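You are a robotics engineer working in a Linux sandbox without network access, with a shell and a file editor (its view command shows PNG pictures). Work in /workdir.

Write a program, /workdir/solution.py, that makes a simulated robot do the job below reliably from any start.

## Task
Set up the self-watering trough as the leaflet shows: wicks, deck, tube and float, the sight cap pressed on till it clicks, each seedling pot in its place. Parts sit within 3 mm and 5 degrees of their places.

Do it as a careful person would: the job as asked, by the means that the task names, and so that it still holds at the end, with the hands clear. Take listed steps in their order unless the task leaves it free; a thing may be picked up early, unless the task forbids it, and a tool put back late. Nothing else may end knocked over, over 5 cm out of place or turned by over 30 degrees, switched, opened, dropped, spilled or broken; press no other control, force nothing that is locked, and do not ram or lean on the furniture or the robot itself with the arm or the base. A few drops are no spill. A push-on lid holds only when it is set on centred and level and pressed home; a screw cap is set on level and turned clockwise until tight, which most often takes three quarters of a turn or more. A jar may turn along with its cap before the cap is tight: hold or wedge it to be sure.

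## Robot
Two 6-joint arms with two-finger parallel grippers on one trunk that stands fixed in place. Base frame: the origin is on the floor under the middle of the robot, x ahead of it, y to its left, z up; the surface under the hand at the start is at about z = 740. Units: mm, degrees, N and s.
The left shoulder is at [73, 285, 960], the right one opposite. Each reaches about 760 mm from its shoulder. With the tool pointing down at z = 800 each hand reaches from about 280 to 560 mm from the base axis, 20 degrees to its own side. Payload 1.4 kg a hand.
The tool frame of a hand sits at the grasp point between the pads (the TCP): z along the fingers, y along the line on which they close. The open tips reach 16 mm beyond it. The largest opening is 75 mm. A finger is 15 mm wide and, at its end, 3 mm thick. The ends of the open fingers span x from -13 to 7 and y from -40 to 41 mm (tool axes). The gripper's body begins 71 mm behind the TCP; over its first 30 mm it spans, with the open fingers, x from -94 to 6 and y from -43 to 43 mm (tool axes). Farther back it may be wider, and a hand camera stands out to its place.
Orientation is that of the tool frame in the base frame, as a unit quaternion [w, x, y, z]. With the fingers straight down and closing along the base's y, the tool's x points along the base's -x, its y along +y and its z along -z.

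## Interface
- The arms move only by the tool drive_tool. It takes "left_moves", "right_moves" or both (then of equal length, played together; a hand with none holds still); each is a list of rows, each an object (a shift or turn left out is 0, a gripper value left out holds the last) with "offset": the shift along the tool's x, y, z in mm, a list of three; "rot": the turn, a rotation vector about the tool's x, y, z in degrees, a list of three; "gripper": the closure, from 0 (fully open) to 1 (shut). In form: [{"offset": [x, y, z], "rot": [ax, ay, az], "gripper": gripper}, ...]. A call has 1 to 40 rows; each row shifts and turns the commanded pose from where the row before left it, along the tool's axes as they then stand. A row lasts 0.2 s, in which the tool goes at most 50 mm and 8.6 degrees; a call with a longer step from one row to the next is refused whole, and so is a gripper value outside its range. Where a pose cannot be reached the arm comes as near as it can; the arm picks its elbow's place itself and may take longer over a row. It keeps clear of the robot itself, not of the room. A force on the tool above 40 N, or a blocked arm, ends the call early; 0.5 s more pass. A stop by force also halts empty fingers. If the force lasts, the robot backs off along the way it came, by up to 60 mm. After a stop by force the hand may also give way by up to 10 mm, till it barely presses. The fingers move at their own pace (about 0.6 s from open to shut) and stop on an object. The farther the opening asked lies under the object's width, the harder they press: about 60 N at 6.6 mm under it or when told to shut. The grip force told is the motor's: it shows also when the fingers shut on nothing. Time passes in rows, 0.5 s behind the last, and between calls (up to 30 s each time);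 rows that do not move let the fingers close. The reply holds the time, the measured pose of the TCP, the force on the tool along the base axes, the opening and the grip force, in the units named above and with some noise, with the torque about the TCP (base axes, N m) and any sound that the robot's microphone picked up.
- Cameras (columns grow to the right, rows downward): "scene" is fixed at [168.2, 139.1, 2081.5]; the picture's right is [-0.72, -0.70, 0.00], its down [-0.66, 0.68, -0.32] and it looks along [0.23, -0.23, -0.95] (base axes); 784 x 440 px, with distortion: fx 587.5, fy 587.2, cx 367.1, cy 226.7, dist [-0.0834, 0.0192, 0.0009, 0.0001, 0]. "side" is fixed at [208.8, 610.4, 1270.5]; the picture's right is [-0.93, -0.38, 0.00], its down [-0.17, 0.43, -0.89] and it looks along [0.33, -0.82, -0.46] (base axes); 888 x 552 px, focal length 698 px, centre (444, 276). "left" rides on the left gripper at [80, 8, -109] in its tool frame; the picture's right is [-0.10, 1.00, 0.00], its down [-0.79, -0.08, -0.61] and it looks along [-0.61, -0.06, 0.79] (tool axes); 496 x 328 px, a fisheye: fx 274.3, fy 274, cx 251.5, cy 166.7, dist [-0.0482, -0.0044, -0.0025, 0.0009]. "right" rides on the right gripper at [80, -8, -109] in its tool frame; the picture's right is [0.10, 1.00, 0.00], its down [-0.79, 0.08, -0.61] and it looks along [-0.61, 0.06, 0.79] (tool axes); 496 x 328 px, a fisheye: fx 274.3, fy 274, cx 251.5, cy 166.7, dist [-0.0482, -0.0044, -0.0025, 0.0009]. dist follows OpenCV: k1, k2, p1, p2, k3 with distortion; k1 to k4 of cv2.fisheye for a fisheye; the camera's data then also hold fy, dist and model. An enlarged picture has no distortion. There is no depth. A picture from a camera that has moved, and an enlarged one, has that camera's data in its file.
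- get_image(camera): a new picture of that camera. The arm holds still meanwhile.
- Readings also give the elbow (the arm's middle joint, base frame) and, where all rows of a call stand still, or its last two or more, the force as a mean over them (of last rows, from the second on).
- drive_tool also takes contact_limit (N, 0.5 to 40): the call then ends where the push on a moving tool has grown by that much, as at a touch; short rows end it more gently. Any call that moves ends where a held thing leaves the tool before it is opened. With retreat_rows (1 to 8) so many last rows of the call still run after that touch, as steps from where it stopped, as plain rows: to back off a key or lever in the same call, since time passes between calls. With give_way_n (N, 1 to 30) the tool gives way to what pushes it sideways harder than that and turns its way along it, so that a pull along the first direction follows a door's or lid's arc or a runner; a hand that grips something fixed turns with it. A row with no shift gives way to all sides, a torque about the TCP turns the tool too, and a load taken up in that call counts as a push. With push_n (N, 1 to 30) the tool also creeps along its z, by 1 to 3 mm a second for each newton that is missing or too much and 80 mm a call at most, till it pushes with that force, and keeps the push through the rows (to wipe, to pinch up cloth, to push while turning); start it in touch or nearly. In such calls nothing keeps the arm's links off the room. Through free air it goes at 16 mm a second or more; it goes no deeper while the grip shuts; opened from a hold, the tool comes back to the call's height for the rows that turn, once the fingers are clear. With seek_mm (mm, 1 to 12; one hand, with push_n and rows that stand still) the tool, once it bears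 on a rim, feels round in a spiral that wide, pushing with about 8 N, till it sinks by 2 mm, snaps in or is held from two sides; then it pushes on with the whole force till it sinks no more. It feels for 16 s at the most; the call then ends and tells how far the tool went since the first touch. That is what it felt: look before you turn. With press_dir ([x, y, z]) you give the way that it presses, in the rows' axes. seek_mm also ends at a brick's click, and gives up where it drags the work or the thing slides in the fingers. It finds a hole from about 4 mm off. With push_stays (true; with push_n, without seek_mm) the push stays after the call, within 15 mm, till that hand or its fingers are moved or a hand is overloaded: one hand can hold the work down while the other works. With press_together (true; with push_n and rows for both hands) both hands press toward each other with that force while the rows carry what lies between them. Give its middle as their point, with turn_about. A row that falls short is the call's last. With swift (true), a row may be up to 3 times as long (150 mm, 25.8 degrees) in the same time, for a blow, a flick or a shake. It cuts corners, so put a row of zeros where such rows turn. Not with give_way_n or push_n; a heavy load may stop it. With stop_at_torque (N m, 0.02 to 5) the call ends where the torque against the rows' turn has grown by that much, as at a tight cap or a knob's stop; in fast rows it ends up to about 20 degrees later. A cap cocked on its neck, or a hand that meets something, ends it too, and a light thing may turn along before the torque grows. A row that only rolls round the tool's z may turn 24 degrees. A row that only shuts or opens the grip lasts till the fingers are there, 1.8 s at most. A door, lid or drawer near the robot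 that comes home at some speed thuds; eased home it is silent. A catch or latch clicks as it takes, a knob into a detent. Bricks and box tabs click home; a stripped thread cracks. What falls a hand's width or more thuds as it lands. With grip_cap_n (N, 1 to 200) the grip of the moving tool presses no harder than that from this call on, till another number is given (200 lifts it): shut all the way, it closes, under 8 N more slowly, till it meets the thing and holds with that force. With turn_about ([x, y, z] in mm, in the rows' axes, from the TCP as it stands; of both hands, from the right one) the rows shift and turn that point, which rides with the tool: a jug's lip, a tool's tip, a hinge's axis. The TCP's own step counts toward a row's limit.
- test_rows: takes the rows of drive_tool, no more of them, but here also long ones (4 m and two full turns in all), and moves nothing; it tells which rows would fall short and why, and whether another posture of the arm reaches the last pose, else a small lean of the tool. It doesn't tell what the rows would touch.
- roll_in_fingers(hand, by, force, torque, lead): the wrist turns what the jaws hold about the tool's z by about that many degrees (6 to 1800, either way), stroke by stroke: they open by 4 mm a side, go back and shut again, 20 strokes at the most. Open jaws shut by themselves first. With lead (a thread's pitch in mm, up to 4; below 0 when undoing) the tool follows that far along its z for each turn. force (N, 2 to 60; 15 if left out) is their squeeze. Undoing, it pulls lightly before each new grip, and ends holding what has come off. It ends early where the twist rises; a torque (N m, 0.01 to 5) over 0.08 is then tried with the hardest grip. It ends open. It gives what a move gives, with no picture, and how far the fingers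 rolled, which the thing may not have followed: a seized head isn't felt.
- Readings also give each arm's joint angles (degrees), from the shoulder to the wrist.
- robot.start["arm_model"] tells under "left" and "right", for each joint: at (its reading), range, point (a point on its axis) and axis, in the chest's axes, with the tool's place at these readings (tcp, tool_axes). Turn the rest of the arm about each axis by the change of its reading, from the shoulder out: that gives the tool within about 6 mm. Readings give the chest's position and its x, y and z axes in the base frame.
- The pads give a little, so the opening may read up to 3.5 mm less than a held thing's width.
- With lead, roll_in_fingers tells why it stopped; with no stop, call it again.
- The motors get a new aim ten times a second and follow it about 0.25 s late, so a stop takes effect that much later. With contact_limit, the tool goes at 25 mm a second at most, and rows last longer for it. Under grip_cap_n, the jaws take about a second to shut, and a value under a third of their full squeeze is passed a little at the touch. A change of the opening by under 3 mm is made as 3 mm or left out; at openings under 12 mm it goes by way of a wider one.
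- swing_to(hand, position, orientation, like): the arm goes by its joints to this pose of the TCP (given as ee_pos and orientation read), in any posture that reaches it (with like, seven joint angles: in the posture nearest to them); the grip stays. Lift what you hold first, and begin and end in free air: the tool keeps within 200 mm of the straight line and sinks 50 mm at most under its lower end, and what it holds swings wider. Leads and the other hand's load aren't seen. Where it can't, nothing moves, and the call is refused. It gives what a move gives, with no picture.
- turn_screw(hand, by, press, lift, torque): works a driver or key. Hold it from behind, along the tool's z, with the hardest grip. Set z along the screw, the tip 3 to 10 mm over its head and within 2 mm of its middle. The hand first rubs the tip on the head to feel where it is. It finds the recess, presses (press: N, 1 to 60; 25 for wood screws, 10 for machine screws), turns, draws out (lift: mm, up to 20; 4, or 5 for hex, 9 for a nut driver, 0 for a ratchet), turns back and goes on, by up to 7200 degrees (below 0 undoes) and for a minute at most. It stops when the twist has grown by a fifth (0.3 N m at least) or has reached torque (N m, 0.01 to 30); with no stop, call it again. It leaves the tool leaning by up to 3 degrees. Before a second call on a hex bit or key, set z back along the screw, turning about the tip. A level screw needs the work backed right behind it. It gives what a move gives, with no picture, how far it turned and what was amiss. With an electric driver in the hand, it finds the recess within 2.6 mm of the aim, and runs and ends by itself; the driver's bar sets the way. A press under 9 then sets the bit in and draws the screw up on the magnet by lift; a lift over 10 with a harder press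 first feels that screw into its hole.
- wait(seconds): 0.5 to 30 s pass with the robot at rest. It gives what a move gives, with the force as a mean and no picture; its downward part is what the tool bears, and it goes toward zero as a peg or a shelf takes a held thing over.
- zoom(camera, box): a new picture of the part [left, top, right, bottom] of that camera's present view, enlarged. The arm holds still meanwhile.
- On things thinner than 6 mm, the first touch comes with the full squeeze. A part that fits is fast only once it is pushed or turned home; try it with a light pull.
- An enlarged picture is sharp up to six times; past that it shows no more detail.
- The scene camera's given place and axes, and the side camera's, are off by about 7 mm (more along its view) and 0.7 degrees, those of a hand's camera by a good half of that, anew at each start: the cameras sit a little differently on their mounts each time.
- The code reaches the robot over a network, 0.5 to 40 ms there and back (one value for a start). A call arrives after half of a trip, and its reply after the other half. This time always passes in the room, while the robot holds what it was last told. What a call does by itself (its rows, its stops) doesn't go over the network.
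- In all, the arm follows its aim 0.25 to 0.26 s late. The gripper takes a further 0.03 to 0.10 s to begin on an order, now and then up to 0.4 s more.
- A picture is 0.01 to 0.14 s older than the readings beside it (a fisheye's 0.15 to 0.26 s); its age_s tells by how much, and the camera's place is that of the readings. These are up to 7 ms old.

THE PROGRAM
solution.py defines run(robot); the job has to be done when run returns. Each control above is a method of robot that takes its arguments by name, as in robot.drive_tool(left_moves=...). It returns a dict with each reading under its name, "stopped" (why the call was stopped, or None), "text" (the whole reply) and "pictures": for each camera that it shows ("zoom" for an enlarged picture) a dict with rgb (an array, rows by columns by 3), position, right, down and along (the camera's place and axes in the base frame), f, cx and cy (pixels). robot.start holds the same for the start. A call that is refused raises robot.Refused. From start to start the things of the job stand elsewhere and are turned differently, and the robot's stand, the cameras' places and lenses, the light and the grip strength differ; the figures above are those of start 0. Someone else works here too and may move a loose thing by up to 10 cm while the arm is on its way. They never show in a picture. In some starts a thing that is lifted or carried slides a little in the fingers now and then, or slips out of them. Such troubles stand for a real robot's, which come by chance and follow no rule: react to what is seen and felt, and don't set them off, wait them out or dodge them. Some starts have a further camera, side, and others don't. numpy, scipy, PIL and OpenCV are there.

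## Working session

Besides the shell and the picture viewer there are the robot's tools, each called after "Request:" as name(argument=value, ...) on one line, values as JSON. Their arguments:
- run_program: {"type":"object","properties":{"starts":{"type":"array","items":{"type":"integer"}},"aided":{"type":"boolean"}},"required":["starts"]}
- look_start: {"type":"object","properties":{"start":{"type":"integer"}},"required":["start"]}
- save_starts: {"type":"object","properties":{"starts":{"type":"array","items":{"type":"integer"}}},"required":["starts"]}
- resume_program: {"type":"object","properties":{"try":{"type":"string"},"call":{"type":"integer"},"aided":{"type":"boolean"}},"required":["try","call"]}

Start 0 reads:
time: 0.0
left_ee_pos: [273.5, 15.2, 975.0]
left_orientation: [0.003, 0.002, 1.0, 0.001]
left_force: [-0.4, 0.4, -0.1]
left_torque: [0.0, -0.04, 0.01]
left_finger_gap: 74.9
left_grasp_force: 0.0
left_joint angles: [48.0, 25.0, 0.0, 75.0, 79.8, 90.3, 47.8]
left_elbow: [147.9, 202.0, 1198.9]
right_ee_pos: [318.0, -405.7, 1010.0]
right_orientation: [-0.001, -0.003, 1.0, -0.003]
right_force: [-0.1, -0.2, 0.2]
right_torque: [0.01, 0.04, 0.02]
right_finger_gap: 74.9
right_grasp_force: 0.0
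right_joint angles: [-19.1, 10.8, 0.0, 86.0, 83.2, 90.3, -19.4]
right_elbow: [126.0, -323.0, 1219.1]
chest position: [-0.2, 0.0, 960.1]
chest axes: [[1.0, 0.0, 0.0], [0.0, 1.0, 0.0], [0.0, 0.0, 1.0]]
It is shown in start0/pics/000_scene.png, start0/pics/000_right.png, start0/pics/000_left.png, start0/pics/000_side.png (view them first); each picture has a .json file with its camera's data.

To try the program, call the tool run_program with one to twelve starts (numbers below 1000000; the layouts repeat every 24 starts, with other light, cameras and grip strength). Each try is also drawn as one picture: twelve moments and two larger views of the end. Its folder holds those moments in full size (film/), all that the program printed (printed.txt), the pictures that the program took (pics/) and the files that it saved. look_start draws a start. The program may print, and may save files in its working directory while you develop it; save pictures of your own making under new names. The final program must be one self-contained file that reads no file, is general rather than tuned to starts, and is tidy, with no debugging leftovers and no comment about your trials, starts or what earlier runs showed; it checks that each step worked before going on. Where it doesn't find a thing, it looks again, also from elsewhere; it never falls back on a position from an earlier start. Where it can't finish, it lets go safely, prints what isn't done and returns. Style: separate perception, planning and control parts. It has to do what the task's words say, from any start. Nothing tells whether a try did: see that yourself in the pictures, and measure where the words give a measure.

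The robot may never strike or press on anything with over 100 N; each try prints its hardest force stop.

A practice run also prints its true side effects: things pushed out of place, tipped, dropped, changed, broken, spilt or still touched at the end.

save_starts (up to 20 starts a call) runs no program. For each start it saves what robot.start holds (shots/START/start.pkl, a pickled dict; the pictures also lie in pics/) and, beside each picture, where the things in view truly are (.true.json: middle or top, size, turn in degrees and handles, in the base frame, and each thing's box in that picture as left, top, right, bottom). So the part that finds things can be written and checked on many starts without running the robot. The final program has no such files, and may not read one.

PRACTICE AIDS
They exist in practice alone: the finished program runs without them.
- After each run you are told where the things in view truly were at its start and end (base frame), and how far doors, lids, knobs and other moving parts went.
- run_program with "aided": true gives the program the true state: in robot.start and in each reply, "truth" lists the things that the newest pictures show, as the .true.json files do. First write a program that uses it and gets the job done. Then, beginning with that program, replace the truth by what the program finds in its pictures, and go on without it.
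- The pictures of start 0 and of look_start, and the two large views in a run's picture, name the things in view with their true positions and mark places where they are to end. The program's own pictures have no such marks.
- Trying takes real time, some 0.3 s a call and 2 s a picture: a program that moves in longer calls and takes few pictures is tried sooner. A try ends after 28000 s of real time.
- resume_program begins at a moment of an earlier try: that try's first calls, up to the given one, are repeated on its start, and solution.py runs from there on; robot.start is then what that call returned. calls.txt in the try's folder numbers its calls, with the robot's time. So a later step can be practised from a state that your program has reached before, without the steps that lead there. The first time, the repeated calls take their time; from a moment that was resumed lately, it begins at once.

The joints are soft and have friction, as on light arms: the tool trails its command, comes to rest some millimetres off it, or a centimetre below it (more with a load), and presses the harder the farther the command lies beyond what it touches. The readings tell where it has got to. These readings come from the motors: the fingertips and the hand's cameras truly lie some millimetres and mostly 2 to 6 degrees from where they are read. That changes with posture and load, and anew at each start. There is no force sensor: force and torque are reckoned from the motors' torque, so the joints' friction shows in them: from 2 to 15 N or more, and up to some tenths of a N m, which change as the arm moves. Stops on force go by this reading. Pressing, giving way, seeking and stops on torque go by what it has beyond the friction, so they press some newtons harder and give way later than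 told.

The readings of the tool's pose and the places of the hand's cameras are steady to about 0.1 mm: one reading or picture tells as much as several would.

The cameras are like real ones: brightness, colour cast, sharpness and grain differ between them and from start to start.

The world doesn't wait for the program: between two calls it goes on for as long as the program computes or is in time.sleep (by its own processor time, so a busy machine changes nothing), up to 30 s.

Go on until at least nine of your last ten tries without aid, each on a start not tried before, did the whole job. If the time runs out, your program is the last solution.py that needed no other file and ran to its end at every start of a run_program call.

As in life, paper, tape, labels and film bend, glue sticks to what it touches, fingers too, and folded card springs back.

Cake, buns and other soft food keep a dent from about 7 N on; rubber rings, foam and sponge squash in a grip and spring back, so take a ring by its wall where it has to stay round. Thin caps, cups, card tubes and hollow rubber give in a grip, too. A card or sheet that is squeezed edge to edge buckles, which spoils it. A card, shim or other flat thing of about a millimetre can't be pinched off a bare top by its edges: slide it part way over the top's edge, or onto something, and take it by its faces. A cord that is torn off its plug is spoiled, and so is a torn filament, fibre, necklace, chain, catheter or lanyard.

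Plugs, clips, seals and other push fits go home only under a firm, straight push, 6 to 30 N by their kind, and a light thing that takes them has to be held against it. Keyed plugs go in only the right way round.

```bash
cd /workdir; ls -laR . | head -50; cat start0/pics/*.json; nproc; free -g; python3 -c "import cv2, scipy, numpy; print(cv2.__version__, scipy.__version__, numpy.__version__)"
```

```text
.:
total 16
drwxr-xr-x  4 agent agent 4096 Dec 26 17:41 .
drwxr-xr-x 22 root  root  4096 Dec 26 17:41 ..
drwxr-xr-x  2 agent agent 4096 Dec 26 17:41 pics
drwxr-xr-x  3 agent agent 4096 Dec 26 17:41 start0

./pics:
total 8
drwxr-xr-x 2 agent agent 4096 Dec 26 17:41 .
drwxr-xr-x 4 agent agent 4096 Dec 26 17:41 ..

./start0:
total 12
drwxr-xr-x 3 agent agent 4096 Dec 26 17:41 .
drwxr-xr-x 4 agent agent 4096 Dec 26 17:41 ..
drwxr-xr-x 2 agent agent 4096 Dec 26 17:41 pics

./start0/pics:
total 1832
drwxr-xr-x 2 agent agent   4096 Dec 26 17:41 .
drwxr-xr-x 3 agent agent   4096 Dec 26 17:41 ..
-rw-r--r-- 1 agent agent    273 Jan  1  1970 000_left.json
-rw-r--r-- 1 agent agent 262111 Jan  1  1970 000_left.png
-rw-r--r-- 1 agent agent    275 Jan  1  1970 000_right.json
-rw-r--r-- 1 agent agent 278988 Jan  1  1970 000_right.png
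-rw-r--r-- 1 agent agent    275 Jan  1  1970 000_scene.json
-rw-r--r-- 1 agent agent 489552 Jan  1  1970 000_scene.png
-rw-r--r-- 1 agent agent    194 Jan  1  1970 000_side.json
-rw-r--r-- 1 agent agent 815049 Jan  1  1970 000_side.png
{"position": [192.1, 24.0, 1084.5], "right": [0.101, 0.9949, 0.0014], "down": [0.7832, -0.0804, 0.6165], "along": [0.6135, -0.0611, -0.7873], "f": 274.3, "cx": 251.5, "cy": 166.7, "fy": 274.0, "dist": [-0.0482, -0.0044, -0.0025, 0.0009], "model": "fisheye", "age_s": 0.206}{"position": [239.3, -413.3, 1119.3], "right": [-0.1034, 0.9946, -0.006], "down": [0.7874, 0.0856, 0.6104], "along": [0.6077, 0.0585, -0.7921], "f": 274.3, "cx": 251.5, "cy": 166.7, "fy": 274.0, "dist": [-0.0482, -0.0044, -0.0025, 0.0009], "model": "fisheye", "age_s": 0.248}{"position": [168.2, 139.1, 2081.5], "right": [-0.7159, -0.6982, 0.0], "down": [-0.6604, 0.6772, -0.3245], "along": [0.2266, -0.2323, -0.9459], "f": 587.5, "cx": 367.1, "cy": 226.7, "fy": 587.2, "dist": [-0.0834, 0.0192, 0.0009, 0.0001, 0], "model": "radial", "age_s": 0.038}{"position": [208.8, 610.4, 1270.5], "right": [-0.9267, -0.3757, 0.0], "down": [-0.174, 0.4291, -0.8863], "along": [0.333, -0.8214, -0.463], "f": 698.5, "cx": 444.0, "cy": 276.0, "age_s": 0.034}2
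               total        used        free      shared  buff/cache   available
Mem:               3           0           3           0           0           3
Swap:              0           0           0
4.12.0 1.16.1 2.3.5
```

View /workdir/start0/pics/000_scene.png

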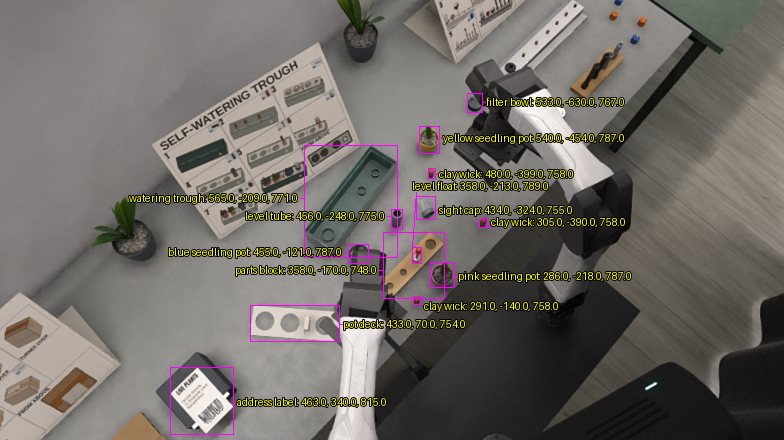

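View /workdir/start0/pics/000_side.png

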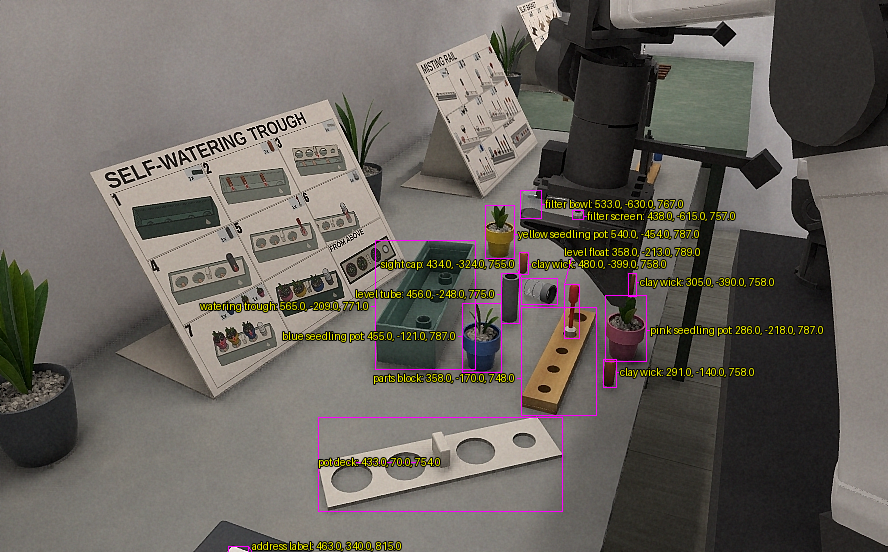

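View /workdir/start0/pics/000_left.png

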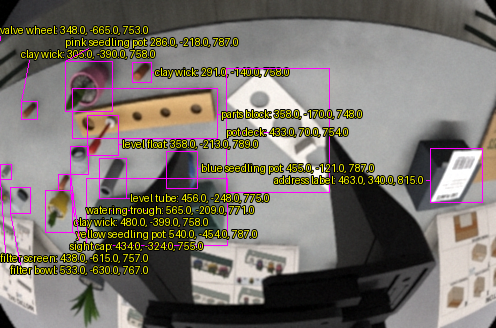

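View /workdir/start0/pics/000_right.png

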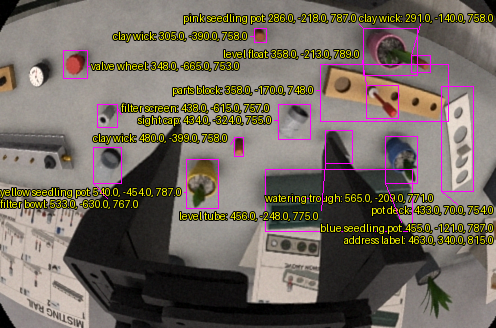

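Request:
save_starts(starts=[0,1,2,3,4,5,6,7,8,9,10,11])

```text
shots/0: start.pkl, pics/000_scene.true.json, pics/000_right.true.json, pics/000_left.true.json, pics/000_side.true.json
shots/1: start.pkl, pics/000_scene.true.json, pics/000_right.true.json, pics/000_left.true.json, pics/000_side.true.json
shots/2: start.pkl, pics/000_scene.true.json, pics/000_right.true.json, pics/000_left.true.json, pics/000_side.true.json
shots/3: start.pkl, pics/000_scene.true.json, pics/000_right.true.json, pics/000_left.true.json, pics/000_side.true.json
shots/4: start.pkl, pics/000_scene.true.json, pics/000_right.true.json, pics/000_left.true.json, pics/000_side.true.json
shots/5: start.pkl, pics/000_scene.true.json, pics/000_right.true.json, pics/000_left.true.json, pics/000_side.true.json
shots/6: start.pkl, pics/000_scene.true.json, pics/000_right.true.json, pics/000_left.true.json, pics/000_side.true.json
shots/7: start.pkl, pics/000_scene.true.json, pics/000_right.true.json, pics/000_left.true.json, pics/000_side.true.json
shots/8: start.pkl, pics/000_scene.true.json, pics/000_right.true.json, pics/000_left.true.json, pics/000_side.true.json
shots/9: start.pkl, pics/000_scene.true.json, pics/000_right.true.json, pics/000_left.true.json, pics/000_side.true.json
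shots/10: start.pkl, pics/000_scene.true.json, pics/000_right.true.json, pics/000_left.true.json, pics/000_side.true.json
shots/11: start.pkl, pics/000_scene.true.json, pics/000_right.true.json, pics/000_left.true.json, pics/000_side.true.json
```

```bash
cd /workdir; ls -R shots/0; cat shots/0/pics/000_scene.true.json; python3 -c "
import pickle
s=pickle.load(open('shots/0/start.pkl','rb'))
for k,v in s.items():
    if k=='pictures':
        for c,p in v.items(): print(c,{a:(b.shape if a=='rgb' else b) for a,b in p.items()})
    else: print(k,repr(v))
"
```

```text
shots/0:
pics
start.pkl

shots/0/pics:
000_left.json
000_left.png
000_left.true.json
000_right.json
000_right.png
000_right.true.json
000_scene.json
000_scene.png
000_scene.true.json
000_side.json
000_side.png
000_side.true.json
{"time_s": 0.0, "things": [{"name": "watering trough", "centre": [565.0, -209.0, 771.0], "size": [270.0, 80.0, 62.0], "yaw": 99.0, "tilt": 0, "foot_top_z": [740.0, 802.0], "box": [304, 145, 397, 257]}, {"name": "clay wick", "centre": [480.0, -399.0, 758.0], "size": [14.0, 14.0, 36.0], "yaw": 22.0, "tilt": 0, "foot_top_z": [740.0, 776.0], "box": [428, 168, 435, 178]}, {"name": "clay wick", "centre": [291.0, -140.0, 758.0], "size": [14.0, 14.0, 36.0], "yaw": -75.0, "tilt": 0, "foot_top_z": [740.0, 776.0], "box": [413, 296, 420, 304]}, {"name": "clay wick", "centre": [305.0, -390.0, 758.0], "size": [14.0, 14.0, 36.0], "yaw": 104.0, "tilt": 0, "foot_top_z": [740.0, 776.0], "box": [479, 218, 487, 227]}, {"name": "pot deck", "centre": [433.0, 70.0, 754.0], "size": [258.0, 68.0, 29.0], "yaw": -140.0, "tilt": 0, "foot_top_z": [740.0, 769.0], "box": [250, 305, 339, 341]}, {"name": "level tube", "centre": [456.0, -248.0, 775.0], "size": [24.0, 24.0, 70.0], "yaw": -76.0, "tilt": 0, "foot_top_z":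 [740.0, 810.0], "box": [391, 209, 402, 229]}, {"name": "level float", "centre": [358.0, -213.0, 789.0], "size": [16.0, 16.0, 88.0], "yaw": -90.0, "tilt": 0, "foot_top_z": [745.0, 833.0], "box": [412, 247, 421, 263]}, {"name": "pink seedling pot", "centre": [286.0, -218.0, 787.0], "size": [50.0, 50.0, 94.0], "yaw": -53.0, "tilt": 0, "foot_top_z": [740.0, 834.0], "box": [430, 262, 454, 287]}, {"name": "yellow seedling pot", "centre": [540.0, -454.0, 787.0], "size": [50.0, 50.0, 94.0], "yaw": -31.0, "tilt": 0, "foot_top_z": [740.0, 834.0], "box": [419, 126, 439, 153]}, {"name": "blue seedling pot", "centre": [455.0, -121.0, 787.0], "size": [50.0, 50.0, 94.0], "yaw": -169.0, "tilt": 0, "foot_top_z": [740.0, 834.0], "box": [348, 244, 368, 263]}, {"name": "sight cap", "centre": [434.0, -324.0, 755.0], "size": [30.0, 30.0, 50.0], "yaw": -20.0, "tilt": 92, "foot_top_z": [738.0, 771.0], "box": [416, 196, 435, 219]}, {"name": "parts block", "centre": [358.0, -170.0, 748.0], "size": [230.0, 44.0, 17.0], "yaw": -90.0, "tilt": 0, "foot_top_z": [740.0, 757.0], "box": [383, 232, 444, 298]}, {"name": "filter screen", "centre": [438.0, -615.0, 757.0], "size": [19.0, 19.0, 34.0], "yaw": -90.0, "tilt": 0, "foot_top_z": [740.0, 774.0]}, {"name": "valve wheel", "centre": [348.0, -665.0, 753.0], "size": [33.0, 33.0, 26.0], "yaw": -90.0, "tilt": 0, "foot_top_z": [740.0, 766.0]}, {"name": "filter bowl", "centre": [533.0, -630.0, 767.0], "size": [38.0, 38.0, 54.0], "yaw": -90.0, "tilt": 0, "foot_top_z": [740.0, 794.0], "box": [467, 93, 482, 112]}, {"name": "address label", "centre": [463.0, 340.0, 815.0], "size": [76.0, 114.0, 0.0], "yaw": -90.0, "tilt": 0, "foot_top_z": [814.0, 816.0], "box": [170, 367, 233, 434]}]}stopped None
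text 'time: 0.0\nleft_ee_pos: [273.5, 15.2, 975.0]\nleft_orientation: [0.003, 0.002, 1.0, 0.001]\nleft_force: [-0.4, 0.4, -0.1]\nleft_torque: [0.0, -0.04, 0.01]\nleft_finger_gap: 74.9\nleft_grasp_force: 0.0\nleft_joint angles: [48.0, 25.0, 0.0, 75.0, 79.8, 90.3, 47.8]\nleft_elbow: [147.9, 202.0, 1198.9]\nright_ee_pos: [318.0, -405.7, 1010.0]\nright_orientation: [-0.001, -0.003, 1.0, -0.003]\nright_force: [-0.1, -0.2, 0.2]\nright_torque: [0.01, 0.04, 0.02]\nright_finger_gap: 74.9\nright_grasp_force: 0.0\nright_joint angles: [-19.1, 10.8, 0.0, 86.0, 83.2, 90.3, -19.4]\nright_elbow: [126.0, -323.0, 1219.1]\nchest position: [-0.2, 0.0, 960.1]\nchest axes: [[1.0, 0.0, 0.0], [0.0, 1.0, 0.0], [0.0, 0.0, 1.0]]'
time 0.0
left_ee_pos [273.5, 15.2, 975.0]
left_orientation [0.003, 0.002, 1.0, 0.001]
left_force [-0.4, 0.4, -0.1]
left_torque [0.0, -0.04, 0.01]
left_finger_gap 74.9
left_grasp_force 0.0
left_joint angles [48.0, 25.0, 0.0, 75.0, 79.8, 90.3, 47.8]
left_elbow [147.9, 202.0, 1198.9]
right_ee_pos [318.0, -405.7, 1010.0]
right_orientation [-0.001, -0.003, 1.0, -0.003]
right_force [-0.1, -0.2, 0.2]
right_torque [0.01, 0.04, 0.02]
right_finger_gap 74.9
right_grasp_force 0.0
right_joint angles [-19.1, 10.8, 0.0, 86.0, 83.2, 90.3, -19.4]
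right_elbow [126.0, -323.0, 1219.1]
chest position [-0.2, 0.0, 960.1]
chest axes [[1.0, 0.0, 0.0], [0.0, 1.0, 0.0], [0.0, 0.0, 1.0]]
scene {'position': array([ 168.2,  139.1, 2081.5]), 'right': array([-0.7159, -0.6982,  0.    ]), 'down': array([-0.6604,  0.6772, -0.3245]), 'along': array([ 0.2266, -0.2323, -0.9459]), 'f': 587.5, 'cx': 367.1, 'cy': 226.7, 'fy': 587.2, 'dist': array([-0.0834,  0.0192,  0.0009,  0.0001,  0.    ]), 'model': 'radial', 'age_s': 0.038, 'rgb': (440, 784, 3)}
right {'position': array([ 239.3, -413.3, 1119.3]), 'right': array([-0.1034,  0.9946, -0.006 ]), 'down': array([0.7874, 0.0856, 0.6104]), 'along': array([ 0.6077,  0.0585, -0.7921]), 'f': 274.3, 'cx': 251.5, 'cy': 166.7, 'fy': 274.0, 'dist': array([-0.0482, -0.0044, -0.0025,  0.0009]), 'model': 'fisheye', 'age_s': 0.248, 'rgb': (328, 496, 3)}
left {'position': array([ 192.1,   24. , 1084.5]), 'right': array([0.101 , 0.9949, 0.0014]), 'down': array([ 0.7832, -0.0804,  0.6165]), 'along': array([ 0.6135, -0.0611, -0.7873]), 'f': 274.3, 'cx': 251.5, 'cy': 166.7, 'fy': 274.0, 'dist': array([-0.0482, -0.0044, -0.0025,  0.0009]), 'model': 'fisheye', 'age_s': 0.206, 'rgb': (328, 496, 3)}
side {'position': array([ 208.8,  610.4, 1270.5]), 'right': array([-0.9267, -0.3757,  0.    ]), 'down': array([-0.174 ,  0.4291, -0.8863]), 'along': array([ 0.333 , -0.8214, -0.463 ]), 'f': 698.5, 'cx': 444.0, 'cy': 276.0, 'age_s': 0.034, 'rgb': (552, 888, 3)}
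arm_model {'left': {'at': [48.03, 25.02, 0.0, 75.03, 79.78, 90.28, 47.83], 'range': [[-148.0, 173.0], [-88.0, 118.0], [0.0, 0.0], [2.0, 175.0], [-88.0, 88.0], [2.0, 178.0], [-118.0, 118.0]], 'point': [[60.0, 300.0, -40.9], [73.4, 285.1, 0.0], [73.4, 285.1, 0.0], [148.0, 202.1, 239.2], [316.4, 14.9, 255.5], [342.9, -14.6, 181.7], [316.7, 14.8, 146.2]], 'axis': [[0.0, 0.0, -1.0], [0.7435, 0.6687, 0.0], [0.0, 0.0, 0.0], [0.7435, 0.6687, 0.0], [0.7435, 0.6687, 0.0], [0.6687, -0.7435, 0.0029], [-0.0056, -0.0012, 1.0]], 'slides': [False, False, False, False, False, False, False], 'tcp': [273.4, 15.1, 15.0], 'tool_axes': [[-1.0, 0.0034, -0.0056], [0.0034, 1.0, 0.0012], [0.0056, 0.0012, -1.0]]}, 'right': {'at': [-19.05, 10.78, 0.0, 85.97, 83.23, 90.34, -19.4], 'range': [[-148.0, 173.0], [-88.0, 118.0], [0.0, 0.0], [2.0, 175.0], [-88.0, 88.0], [2.0, 178.0], [-118.0, 118.0]], 'point': [[60.0, -300.0, -40.9], [78.9, -306.5, 0.0], [78.9, -306.5, 0.0], [125.6, -322.6, 259.3], [362.2, -404.3, 290.2], [399.6, -417.3, 216.2], [362.2, -404.6, 180.9]], 'axis': [[0.0, 0.0, 1.0], [0.3264, 0.9452, 0.0], [0.0, 0.0, 0.0], [0.3264, 0.9452, 0.0], [0.3264, 0.9452, 0.0], [-0.9452, 0.3264, -0.0004], [-0.0016, -0.0058, -1.0]], 'slides': [False, False, False, False, False, False, False], 'tcp': [318.0, -405.6, 49.9], 'tool_axes': [[-1.0, -0.006, 0.0016], [-0.006, 1.0, -0.0058], [-0.0016, -0.0058, -1.0]]}}
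```

Request:
save_starts(starts=[12,13,14,15,16,17,18,19,20,21,22,23])

```text
shots/12: start.pkl, pics/000_scene.true.json, pics/000_right.true.json, pics/000_left.true.json, pics/000_side.true.json
shots/13: start.pkl, pics/000_scene.true.json, pics/000_right.true.json, pics/000_left.true.json, pics/000_side.true.json
shots/14: start.pkl, pics/000_scene.true.json, pics/000_right.true.json, pics/000_left.true.json, pics/000_side.true.json
shots/15: start.pkl, pics/000_scene.true.json, pics/000_right.true.json, pics/000_left.true.json, pics/000_side.true.json
shots/16: start.pkl, pics/000_scene.true.json, pics/000_right.true.json, pics/000_left.true.json, pics/000_side.true.json
shots/17: start.pkl, pics/000_scene.true.json, pics/000_right.true.json, pics/000_left.true.json, pics/000_side.true.json
shots/18: start.pkl, pics/000_scene.true.json, pics/000_right.true.json, pics/000_left.true.json, pics/000_side.true.json
shots/19: start.pkl, pics/000_scene.true.json, pics/000_right.true.json, pics/000_left.true.json, pics/000_side.true.json
shots/20: start.pkl, pics/000_scene.true.json, pics/000_right.true.json, pics/000_left.true.json, pics/000_side.true.json
shots/21: start.pkl, pics/000_scene.true.json, pics/000_right.true.json, pics/000_left.true.json, pics/000_side.true.json
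shots/22: start.pkl, pics/000_scene.true.json, pics/000_right.true.json, pics/000_left.true.json, pics/000_side.true.json
shots/23: start.pkl, pics/000_scene.true.json, pics/000_right.true.json, pics/000_left.true.json, pics/000_side.true.json
```

```bash
cd /workdir; mkdir -p dev v; cat > dev/layouts.py <<'E'
import pickle, json, glob, numpy as np
for s in range(24):
    st=pickle.load(open(f'shots/{s}/start.pkl','rb'))
    T={}
    for f in glob.glob(f'shots/{s}/pics/*.true.json'):
        for t in json.load(open(f))['things']:
            T[(t['name'],tuple(t['centre']))]=t
    print('==',s,list(st['pictures']),'L',st['left_ee_pos'],'R',st['right_ee_pos'],'chest',st['chest position'], 'scene',st['pictures']['scene']['position'],st['pictures']['scene']['f'])
    for k in sorted(T):
        t=T[k]
        if any(w in t['name'] for w in ['trough','wick','deck','level','seedling','sight','block']):
            print('   ',t['name'],t['centre'],t['size'],t['yaw'],t['tilt'],t['foot_top_z'])
    print('    other:',[(k[0],k[1]) for k in sorted(T) if not any(w in k[0] for w in ['trough','wick','deck','level','seedling','sight','block'])])
E
python3 dev/layouts.py | head -200
```

```text
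== 0 ['scene', 'right', 'left', 'side'] L [273.5, 15.2, 975.0] R [318.0, -405.7, 1010.0] chest [-0.2, 0.0, 960.1] scene [ 168.2  139.1 2081.5] 587.5
    blue seedling pot [455.0, -121.0, 787.0] [50.0, 50.0, 94.0] -169.0 0 [740.0, 834.0]
    clay wick [291.0, -140.0, 758.0] [14.0, 14.0, 36.0] -75.0 0 [740.0, 776.0]
    clay wick [305.0, -390.0, 758.0] [14.0, 14.0, 36.0] 104.0 0 [740.0, 776.0]
    clay wick [480.0, -399.0, 758.0] [14.0, 14.0, 36.0] 22.0 0 [740.0, 776.0]
    level float [358.0, -213.0, 789.0] [16.0, 16.0, 88.0] -90.0 0 [745.0, 833.0]
    level tube [456.0, -248.0, 775.0] [24.0, 24.0, 70.0] -76.0 0 [740.0, 810.0]
    parts block [358.0, -170.0, 748.0] [230.0, 44.0, 17.0] -90.0 0 [740.0, 757.0]
    pink seedling pot [286.0, -218.0, 787.0] [50.0, 50.0, 94.0] -53.0 0 [740.0, 834.0]
    pot deck [433.0, 70.0, 754.0] [258.0, 68.0, 29.0] -140.0 0 [740.0, 769.0]
    sight cap [434.0, -324.0, 755.0] [30.0, 30.0, 50.0] -20.0 92 [738.0, 771.0]
    watering trough [565.0, -209.0, 771.0] [270.0, 80.0, 62.0] 99.0 0 [740.0, 802.0]
    yellow seedling pot [540.0, -454.0, 787.0] [50.0, 50.0, 94.0] -31.0 0 [740.0, 834.0]
    other: [('address label', (463.0, 340.0, 815.0)), ('filter bowl', (533.0, -630.0, 767.0)), ('filter screen', (438.0, -615.0, 757.0)), ('valve wheel', (348.0, -665.0, 753.0))]
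== 1 ['scene', 'right', 'left', 'side'] L [271.8, -9.4, 973.6] R [324.5, -399.8, 972.8] chest [-0.0, 0.1, 960.0] scene [ 179.6   20.7 1821.6] 567.3
    blue seedling pot [579.0, -421.0, 787.0] [50.0, 50.0, 94.0] -3.0 0 [740.0, 834.0]
    clay wick [322.0, -328.0, 758.0] [14.0, 14.0, 36.0] -99.0 0 [740.0, 776.0]
    clay wick [537.0, -9.0, 758.0] [14.0, 14.0, 36.0] -128.0 0 [740.0, 776.0]
    clay wick [602.0, -278.0, 758.0] [14.0, 14.0, 36.0] 133.0 0 [740.0, 776.0]
    level float [348.0, -138.0, 789.0] [16.0, 16.0, 88.0] -90.0 0 [745.0, 833.0]
    level tube [403.0, -372.0, 775.0] [24.0, 24.0, 70.0] -137.0 0 [740.0, 810.0]
    parts block [348.0, -95.0, 748.0] [230.0, 44.0, 17.0] -90.0 0 [740.0, 757.0]
    pink seedling pot [613.0, -514.0, 787.0] [50.0, 50.0, 94.0] -39.0 0 [740.0, 834.0]
    pot deck [451.0, 154.0, 754.0] [258.0, 68.0, 29.0] 141.0 0 [740.0, 769.0]
    sight cap [301.0, -433.0, 755.0] [30.0, 30.0, 50.0] -17.0 92 [738.0, 771.0]
    watering trough [538.0, -190.0, 771.0] [270.0, 80.0, 62.0] -90.0 0 [740.0, 802.0]
    yellow seedling pot [473.0, -401.0, 787.0] [50.0, 50.0, 94.0] 55.0 0 [740.0, 834.0]
    other: [('filter bowl', (533.0, -630.0, 767.0)), ('filter screen', (438.0, -615.0, 757.0)), ('pressure gauge', (358.0, -750.0, 755.0)), ('valve wheel', (348.0, -665.0, 753.0))]
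== 2 ['scene', 'right', 'left', 'side'] L [264.5, 65.0, 974.7] R [227.0, -503.2, 973.4] chest [0.1, 0.1, 960.0] scene [ 242.5   25.9 1760.4] 460.1
    blue seedling pot [503.0, -97.0, 787.0] [50.0, 50.0, 94.0] -47.0 0 [740.0, 834.0]
    clay wick [383.0, -256.0, 758.0] [14.0, 14.0, 36.0] -21.0 0 [740.0, 776.0]
    clay wick [465.0, -14.0, 758.0] [14.0, 14.0, 36.0] -134.0 0 [740.0, 776.0]
    clay wick [524.0, 191.0, 758.0] [14.0, 14.0, 36.0] -82.0 0 [740.0, 776.0]
    level float [363.0, -127.0, 789.0] [16.0, 16.0, 88.0] -110.0 0 [745.0, 833.0]
    level tube [454.0, -383.0, 775.0] [24.0, 24.0, 70.0] 130.0 0 [740.0, 810.0]
    parts block [378.0, -86.0, 748.0] [230.0, 44.0, 17.0] -110.0 0 [740.0, 757.0]
    pink seedling pot [458.0, -299.0, 787.0] [50.0, 50.0, 94.0] 131.0 0 [740.0, 834.0]
    pot deck [559.0, 102.0, 754.0] [258.0, 68.0, 29.0] -7.0 0 [740.0, 769.0]
    sight cap [509.0, -186.0, 755.0] [30.0, 30.0, 50.0] 5.0 92 [738.0, 771.0]
    watering trough [622.0, -163.0, 771.0] [270.0, 80.0, 62.0] 82.0 0 [740.0, 802.0]
    yellow seedling pot [613.0, -428.0, 787.0] [50.0, 50.0, 94.0] 59.0 0 [740.0, 834.0]
    other: [('filter bowl', (583.0, -580.0, 767.0)), ('filter screen', (488.0, -565.0, 757.0)), ('pressure gauge', (408.0, -700.0, 755.0)), ('valve wheel', (398.0, -615.0, 753.0))]
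== 3 ['scene', 'right', 'left', 'side'] L [269.5, 32.5, 998.0] R [291.9, -265.4, 973.3] chest [0.0, -0.0, 959.9] scene [ 605.4   74.5 1826.3] 404.3
    blue seedling pot [388.0, -312.0, 787.0] [50.0, 50.0, 94.0] -120.0 0 [740.0, 834.0]
    clay wick [386.0, -249.0, 758.0] [14.0, 14.0, 36.0] -36.0 0 [740.0, 776.0]
    clay wick [422.0, -218.0, 758.0] [14.0, 14.0, 36.0] -65.0 0 [740.0, 776.0]
    clay wick [439.0, -251.0, 758.0] [14.0, 14.0, 36.0] -81.0 0 [740.0, 776.0]
    level float [334.0, -137.0, 789.0] [16.0, 16.0, 88.0] -82.0 0 [745.0, 833.0]
    level tube [266.0, -261.0, 775.0] [24.0, 24.0, 70.0] 39.0 0 [740.0, 810.0]
    parts block [329.0, -94.0, 748.0] [230.0, 44.0, 17.0] -82.0 0 [740.0, 757.0]
    pink seedling pot [502.0, -426.0, 787.0] [50.0, 50.0, 94.0] -95.0 0 [740.0, 834.0]
    pot deck [559.0, 136.0, 754.0] [258.0, 68.0, 29.0] 141.0 0 [740.0, 769.0]
    sight cap [419.0, -150.0, 755.0] [30.0, 30.0, 50.0] 22.0 92 [738.0, 771.0]
    watering trough [536.0, -190.0, 771.0] [270.0, 80.0, 62.0] -88.0 0 [740.0, 802.0]
    yellow seedling pot [419.0, -472.0, 787.0] [50.0, 50.0, 94.0] 170.0 0 [740.0, 834.0]
    other: [('filter bowl', (533.0, -580.0, 767.0)), ('filter screen', (438.0, -565.0, 757.0)), ('valve wheel', (348.0, -615.0, 753.0))]
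== 4 ['scene', 'right', 'left', 'side'] L [307.5, 128.4, 973.4] R [244.8, -482.5, 973.6] chest [0.2, 0.0, 959.9] scene [ 160.5 -298.3 1786.3] 488.5
    blue seedling pot [412.0, -233.0, 787.0] [50.0, 50.0, 94.0] 100.0 0 [740.0, 834.0]
    clay wick [344.0, -336.0, 758.0] [14.0, 14.0, 36.0] 16.0 0 [740.0, 776.0]
    clay wick [470.0, -32.0, 758.0] [14.0, 14.0, 36.0] 152.0 0 [740.0, 776.0]
    clay wick [575.0, 74.0, 758.0] [14.0, 14.0, 36.0] -13.0 0 [740.0, 776.0]
    level float [358.0, -113.0, 789.0] [16.0, 16.0, 88.0] -90.0 0 [745.0, 833.0]
    level tube [624.0, -288.0, 775.0] [24.0, 24.0, 70.0] -42.0 0 [740.0, 810.0]
    parts block [358.0, -70.0, 748.0] [230.0, 44.0, 17.0] -90.0 0 [740.0, 757.0]
    pink seedling pot [357.0, -394.0, 787.0] [50.0, 50.0, 94.0] -71.0 0 [740.0, 834.0]
    pot deck [415.0, 194.0, 754.0] [258.0, 68.0, 29.0] 172.0 0 [740.0, 769.0]
    sight cap [439.0, -117.0, 755.0] [30.0, 30.0, 50.0] 116.0 92 [738.0, 771.0]
    watering trough [538.0, -90.0, 771.0] [270.0, 80.0, 62.0] -90.0 0 [740.0, 802.0]
    yellow seedling pot [291.0, -188.0, 787.0] [50.0, 50.0, 94.0] -94.0 0 [740.0, 834.0]
    other: [('filter bowl', (533.0, -530.0, 767.0)), ('filter screen', (438.0, -515.0, 757.0)), ('pressure gauge', (358.0, -650.0, 755.0)), ('valve wheel', (348.0, -565.0, 753.0))]
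== 5 ['scene', 'right', 'left', 'side'] L [265.6, 61.9, 974.9] R [302.5, -253.2, 1006.9] chest [-0.0, 0.1, 960.0] scene [ 480.1 -198.8 1791.7] 453.1
    blue seedling pot [368.0, -126.0, 787.0] [50.0, 50.0, 94.0] -124.0 0 [740.0, 834.0]
    clay wick [360.0, -334.0, 758.0] [14.0, 14.0, 36.0] 29.0 0 [740.0, 776.0]
    clay wick [465.0, -322.0, 758.0] [14.0, 14.0, 36.0] 50.0 0 [740.0, 776.0]
    clay wick [600.0, -108.0, 758.0] [14.0, 14.0, 36.0] -74.0 0 [740.0, 776.0]
    level float [275.0, -111.0, 789.0] [16.0, 16.0, 88.0] -96.0 0 [745.0, 833.0]
    level tube [470.0, -411.0, 775.0] [24.0, 24.0, 70.0] 95.0 0 [740.0, 810.0]
    parts block [280.0, -68.0, 748.0] [230.0, 44.0, 17.0] -96.0 0 [740.0, 757.0]
    pink seedling pot [278.0, -390.0, 787.0] [50.0, 50.0, 94.0] 141.0 0 [740.0, 834.0]
    pot deck [403.0, 181.0, 754.0] [258.0, 68.0, 29.0] 140.0 0 [740.0, 769.0]
    sight cap [380.0, -36.0, 755.0] [30.0, 30.0, 50.0] 133.0 92 [738.0, 771.0]
    watering trough [492.0, -89.0, 771.0] [270.0, 80.0, 62.0] 91.0 0 [740.0, 802.0]
    yellow seedling pot [371.0, -397.0, 787.0] [50.0, 50.0, 94.0] -145.0 0 [740.0, 834.0]
    other: [('address label', (413.0, 390.0, 815.0)), ('filter screen', (388.0, -565.0, 757.0)), ('label feeder', (439.0, 390.0, 777.0)), ('valve wheel', (298.0, -615.0, 753.0))]
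== 6 ['scene', 'right', 'left', 'side'] L [253.2, 336.4, 974.1] R [273.1, 6.7, 973.5] chest [-0.1, 0.1, 959.9] scene [ 297.8   50.6 1789.1] 583.0
    blue seedling pot [389.0, 207.0, 787.0] [50.0, 50.0, 94.0] -79.0 0 [740.0, 834.0]
    clay wick [387.0, 462.0, 758.0] [14.0, 14.0, 36.0] 103.0 0 [740.0, 776.0]
    clay wick [406.0, 417.0, 758.0] [14.0, 14.0, 36.0] 111.0 0 [740.0, 776.0]
    clay wick [443.0, 173.0, 758.0] [14.0, 14.0, 36.0] 122.0 0 [740.0, 776.0]
    level float [471.0, 289.0, 789.0] [16.0, 16.0, 88.0] -86.0 0 [745.0, 833.0]
    level tube [466.0, 45.0, 775.0] [24.0, 24.0, 70.0] 31.0 0 [740.0, 810.0]
    parts block [468.0, 331.0, 748.0] [230.0, 44.0, 17.0] -86.0 0 [740.0, 757.0]
    pink seedling pot [547.0, 237.0, 787.0] [50.0, 50.0, 94.0] -89.0 0 [740.0, 834.0]
    pot deck [590.0, 607.0, 754.0] [258.0, 68.0, 29.0] -140.0 0 [740.0, 769.0]
    sight cap [538.0, 127.0, 755.0] [30.0, 30.0, 50.0] -5.0 92 [738.0, 771.0]
    watering trough [666.0, 240.0, 771.0] [270.0, 80.0, 62.0] 103.0 0 [740.0, 802.0]
    yellow seedling pot [659.0, 7.0, 787.0] [50.0, 50.0, 94.0] -138.0 0 [740.0, 834.0]
    other: [('filter bowl', (633.0, -130.0, 767.0)), ('filter screen', (538.0, -115.0, 757.0)), ('pressure gauge', (458.0, -250.0, 755.0)), ('valve wheel', (448.0, -165.0, 753.0))]
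== 7 ['scene', 'right', 'left', 'side'] L [265.0, 62.9, 973.9] R [215.3, -507.9, 1029.4] chest [0.1, -0.0, 960.0] scene [ 151.  -118.6 1764.3] 449.7
    blue seedling pot [489.0, -403.0, 787.0] [50.0, 50.0, 94.0] -117.0 0 [740.0, 834.0]
    clay wick [360.0, -171.0, 758.0] [14.0, 14.0, 36.0] -123.0 0 [740.0, 776.0]
    clay wick [467.0, 6.0, 758.0] [14.0, 14.0, 36.0] 174.0 0 [740.0, 776.0]
    clay wick [487.0, -177.0, 758.0] [14.0, 14.0, 36.0] 102.0 0 [740.0, 776.0]
    level float [408.0, -163.0, 789.0] [16.0, 16.0, 88.0] -90.0 0 [745.0, 833.0]
    level tube [473.0, -236.0, 775.0] [24.0, 24.0, 70.0] 149.0 0 [740.0, 810.0]
    parts block [408.0, -120.0, 748.0] [230.0, 44.0, 17.0] -90.0 0 [740.0, 757.0]
    pink seedling pot [387.0, -337.0, 787.0] [50.0, 50.0, 94.0] 141.0 0 [740.0, 834.0]
    pot deck [512.0, 136.0, 754.0] [258.0, 68.0, 29.0] 3.0 0 [740.0, 769.0]
    sight cap [484.0, -72.0, 755.0] [30.0, 30.0, 50.0] 2.0 92 [738.0, 771.0]
    watering trough [620.0, -133.0, 771.0] [270.0, 80.0, 62.0] -96.0 0 [740.0, 802.0]
    yellow seedling pot [717.0, -419.0, 787.0] [50.0, 50.0, 94.0] -102.0 0 [740.0, 834.0]
    other: [('address label', (513.0, 390.0, 815.0)), ('filter screen', (488.0, -565.0, 757.0)), ('pressure gauge', (408.0, -700.0, 755.0)), ('valve wheel', (398.0, -615.0, 753.0))]
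== 8 ['scene', 'right', 'left', 'side'] L [267.3, 59.9, 974.6] R [318.0, -233.9, 1005.5] chest [0.1, -0.1, 959.9] scene [ 222.7   99.5 1731.9] 559.0
    blue seedling pot [393.0, -332.0, 787.0] [50.0, 50.0, 94.0] -22.0 0 [740.0, 834.0]
    clay wick [533.0, -176.0, 758.0] [14.0, 14.0, 36.0] 1.0 0 [740.0, 776.0]
    clay wick [539.0, 110.0, 758.0] [14.0, 14.0, 36.0] -37.0 0 [740.0, 776.0]
    clay wick [569.0, -94.0, 758.0] [14.0, 14.0, 36.0] -131.0 0 [740.0, 776.0]
    level float [451.0, -108.0, 789.0] [16.0, 16.0, 88.0] -92.0 0 [745.0, 833.0]
    level tube [570.0, -155.0, 775.0] [24.0, 24.0, 70.0] -91.0 0 [740.0, 810.0]
    parts block [452.0, -65.0, 748.0] [230.0, 44.0, 17.0] -92.0 0 [740.0, 757.0]
    pink seedling pot [500.0, -375.0, 787.0] [50.0, 50.0, 94.0] -45.0 0 [740.0, 834.0]
    pot deck [564.0, 192.0, 754.0] [258.0, 68.0, 29.0] -6.0 0 [740.0, 769.0]
    sight cap [432.0, -224.0, 755.0] [30.0, 30.0, 50.0] 86.0 92 [738.0, 771.0]
    watering trough [655.0, -66.0, 771.0] [270.0, 80.0, 62.0] -83.0 0 [740.0, 802.0]
    yellow seedling pot [518.0, -273.0, 787.0] [50.0, 50.0, 94.0] 25.0 0 [740.0, 834.0]
    other: [('filter screen', (538.0, -515.0, 757.0)), ('valve wheel', (448.0, -565.0, 753.0))]
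== 9 ['scene', 'right', 'left', 'side'] L [269.1, 53.0, 974.6] R [329.1, -214.5, 974.0] chest [0.1, 0.0, 959.8] scene [ 740.7   13.4 1777.5] 477.5
    blue seedling pot [348.0, -446.0, 787.0] [50.0, 50.0, 94.0] 154.0 0 [740.0, 834.0]
    clay wick [348.0, -364.0, 758.0] [14.0, 14.0, 36.0] 121.0 0 [740.0, 776.0]
    clay wick [492.0, 11.0, 758.0] [14.0, 14.0, 36.0] -14.0 0 [740.0, 776.0]
    clay wick [567.0, -169.0, 758.0] [14.0, 14.0, 36.0] -166.0 0 [740.0, 776.0]
    level float [358.0, -163.0, 789.0] [16.0, 16.0, 88.0] -90.0 0 [745.0, 833.0]
    level tube [357.0, -265.0, 775.0] [24.0, 24.0, 70.0] 88.0 0 [740.0, 810.0]
    parts block [358.0, -120.0, 748.0] [230.0, 44.0, 17.0] -90.0 0 [740.0, 757.0]
    pink seedling pot [502.0, -495.0, 787.0] [50.0, 50.0, 94.0] 125.0 0 [740.0, 834.0]
    pot deck [502.0, 156.0, 754.0] [258.0, 68.0, 29.0] -28.0 0 [740.0, 769.0]
    sight cap [625.0, -155.0, 755.0] [30.0, 30.0, 50.0] -97.0 92 [738.0, 771.0]
    watering trough [468.0, -188.0, 771.0] [270.0, 80.0, 62.0] 78.0 0 [740.0, 802.0]
    yellow seedling pot [613.0, -284.0, 787.0] [50.0, 50.0, 94.0] 21.0 0 [740.0, 834.0]
    other: [('address label', (463.0, 390.0, 815.0)), ('filter screen', (438.0, -565.0, 757.0)), ('label feeder', (489.0, 390.0, 777.0))]
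== 10 ['scene', 'right', 'left', 'side'] L [296.8, 405.9, 972.9] R [214.5, -513.4, 1003.7] chest [0.2, -0.1, 959.9] scene [ 247.1  -52.1 1879.4] 531.1
    blue seedling pot [537.0, -339.0, 787.0] [50.0, 50.0, 94.0] 37.0 0 [740.0, 834.0]
    clay wick [369.0, -294.0, 758.0] [14.0, 14.0, 36.0] -87.0 0 [740.0, 776.0]
    clay wick [390.0, -123.0, 758.0] [14.0, 14.0, 36.0] 3.0 0 [740.0, 776.0]
    clay wick [656.0, 110.0, 758.0] [14.0, 14.0, 36.0] -166.0 0 [740.0, 776.0]
    level float [467.0, -161.0, 789.0] [16.0, 16.0, 88.0] -80.0 0 [745.0, 833.0]
    level tube [498.0, 92.0, 775.0] [24.0, 24.0, 70.0] -72.0 0 [740.0, 810.0]
    pink seedling pot [456.0, -295.0, 787.0] [50.0, 50.0, 94.0] -76.0 0 [740.0, 834.0]
    pot deck [539.0, 251.0, 754.0] [258.0, 68.0, 29.0] -173.0 0 [740.0, 769.0]
    sight cap [712.0, -318.0, 755.0] [30.0, 30.0, 50.0] -94.0 92 [738.0, 771.0]
    watering trough [622.0, -101.0, 771.0] [270.0, 80.0, 62.0] 120.0 0 [740.0, 802.0]
    yellow seedling pot [452.0, -457.0, 787.0] [50.0, 50.0, 94.0] -145.0 0 [740.0, 834.0]
    other: [('address label', (563.0, 440.0, 815.0)), ('label feeder', (589.0, 440.0, 777.0)), ('plant carton right bottom flap', (436.0, 635.0, 744.0)), ('pressure gauge', (458.0, -650.0, 755.0)), ('valve wheel', (448.0, -565.0, 753.0))]
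== 11 ['scene', 'right', 'left', 'side'] L [272.8, 23.8, 975.0] R [204.5, -518.1, 1011.4] chest [-0.1, -0.0, 960.1] scene [ 144.6  -14.5 1778.9] 587.5
    blue seedling pot [319.0, -365.0, 787.0] [50.0, 50.0, 94.0] -77.0 0 [740.0, 834.0]
    clay wick [391.0, -94.0, 758.0] [14.0, 14.0, 36.0] 85.0 0 [740.0, 776.0]
    clay wick [426.0, -262.0, 758.0] [14.0, 14.0, 36.0] -135.0 0 [740.0, 776.0]
    clay wick [465.0, 238.0, 758.0] [14.0, 14.0, 36.0] 3.0 0 [740.0, 776.0]
    level float [327.0, -215.0, 789.0] [16.0, 16.0, 88.0] -89.0 0 [745.0, 833.0]
    level tube [466.0, -296.0, 775.0] [24.0, 24.0, 70.0] -97.0 0 [740.0, 810.0]
    parts block [326.0, -172.0, 748.0] [230.0, 44.0, 17.0] -89.0 0 [740.0, 757.0]
    pink seedling pot [417.0, -203.0, 787.0] [50.0, 50.0, 94.0] -122.0 0 [740.0, 834.0]
    pot deck [501.0, 134.0, 754.0] [258.0, 68.0, 29.0] 3.0 0 [740.0, 769.0]
    sight cap [393.0, -449.0, 755.0] [30.0, 30.0, 50.0] 2.0 92 [738.0, 771.0]
    watering trough [546.0, -180.0, 771.0] [270.0, 80.0, 62.0] 88.0 0 [740.0, 802.0]
    yellow seedling pot [464.0, -372.0, 787.0] [50.0, 50.0, 94.0] -154.0 0 [740.0, 834.0]
    other: [('filter bowl', (533.0, -580.0, 767.0)), ('filter screen', (438.0, -565.0, 757.0)), ('pressure gauge', (358.0, -700.0, 755.0)), ('valve wheel', (348.0, -615.0, 753.0))]
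== 12 ['scene', 'right', 'left', 'side'] L [274.8, 24.3, 975.8] R [307.1, -248.6, 974.1] chest [-0.1, -0.3, 960.1] scene [ -56.6   74.4 2142.4] 587.5
    blue seedling pot [656.0, -424.0, 787.0] [50.0, 50.0, 94.0] 7.0 0 [740.0, 834.0]
    clay wick [270.0, -131.0, 758.0] [14.0, 14.0, 36.0] 141.0 0 [740.0, 776.0]
    clay wick [374.0, -381.0, 758.0] [14.0, 14.0, 36.0] -171.0 0 [740.0, 776.0]
    clay wick [398.0, -176.0, 758.0] [14.0, 14.0, 36.0] 13.0 0 [740.0, 776.0]
    level float [308.0, -113.0, 789.0] [16.0, 16.0, 88.0] -90.0 0 [745.0, 833.0]
    level tube [369.0, -227.0, 775.0] [24.0, 24.0, 70.0] -43.0 0 [740.0, 810.0]
    parts block [308.0, -70.0, 748.0] [230.0, 44.0, 17.0] -90.0 0 [740.0, 757.0]
    pink seedling pot [470.0, -370.0, 787.0] [50.0, 50.0, 94.0] 148.0 0 [740.0, 834.0]
    pot deck [401.0, 221.0, 754.0] [258.0, 68.0, 29.0] -42.0 0 [740.0, 769.0]
    sight cap [391.0, -97.0, 755.0] [30.0, 30.0, 50.0] 165.0 92 [738.0, 771.0]
    trough leaflet [711.0, -133.0, 873.0] [420.0, 193.0, 265.0] -92.0 0 [740.0, 1005.0]
    watering trough [513.0, -136.0, 771.0] [270.0, 80.0, 62.0] -104.0 0 [740.0, 802.0]
    yellow seedling pot [274.0, -292.0, 787.0] [50.0, 50.0, 94.0] -142.0 0 [740.0, 834.0]
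    other: [('filter bowl', (483.0, -530.0, 767.0)), ('filter screen', (388.0, -515.0, 757.0)), ('valve wheel', (298.0, -565.0, 753.0))]
== 13 ['scene', 'right', 'left', 'side'] L [314.1, 110.7, 973.8] R [333.5, -211.2, 973.8] chest [-0.0, 0.1, 960.0] scene [ 783.9  -64.4 1753.9] 502.9
    blue seedling pot [443.0, -290.0, 787.0] [50.0, 50.0, 94.0] 160.0 0 [740.0, 834.0]
    clay wick [375.0, -242.0, 758.0] [14.0, 14.0, 36.0] 57.0 0 [740.0, 776.0]
    clay wick [378.0, -293.0, 758.0] [14.0, 14.0, 36.0] 162.0 0 [740.0, 776.0]
    clay wick [535.0, -247.0, 758.0] [14.0, 14.0, 36.0] 92.0 0 [740.0, 776.0]
    level float [396.0, -121.0, 789.0] [16.0, 16.0, 88.0] -98.0 0 [745.0, 833.0]
    level tube [377.0, -411.0, 775.0] [24.0, 24.0, 70.0] 167.0 0 [740.0, 810.0]
    parts block [402.0, -79.0, 748.0] [230.0, 44.0, 17.0] -98.0 0 [740.0, 757.0]
    pink seedling pot [604.0, -385.0, 787.0] [50.0, 50.0, 94.0] -92.0 0 [740.0, 834.0]
    pot deck [510.0, 262.0, 754.0] [258.0, 68.0, 29.0] -177.0 0 [740.0, 769.0]
    sight cap [407.0, 123.0, 755.0] [30.0, 30.0, 50.0] -113.0 92 [738.0, 771.0]
    watering trough [559.0, -11.0, 771.0] [270.0, 80.0, 62.0] -119.0 0 [740.0, 802.0]
    yellow seedling pot [646.0, -238.0, 787.0] [50.0, 50.0, 94.0] -94.0 0 [740.0, 834.0]
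    other: [('filter bowl', (583.0, -480.0, 767.0)), ('filter screen', (488.0, -465.0, 757.0)), ('valve wheel', (398.0, -515.0, 753.0))]
== 14 ['scene', 'right', 'left', 'side'] L [272.3, -16.4, 973.8] R [257.8, -354.3, 974.0] chest [-0.1, 0.0, 960.1] scene [  79.2   -5.6 1765.5] 572.2
    blue seedling pot [357.0, -397.0, 787.0] [50.0, 50.0, 94.0] -47.0 0 [740.0, 834.0]
    clay wick [296.0, -125.0, 758.0] [14.0, 14.0, 36.0] -163.0 0 [740.0, 776.0]
    clay wick [389.0, -311.0, 758.0] [14.0, 14.0, 36.0] -19.0 0 [740.0, 776.0]
```

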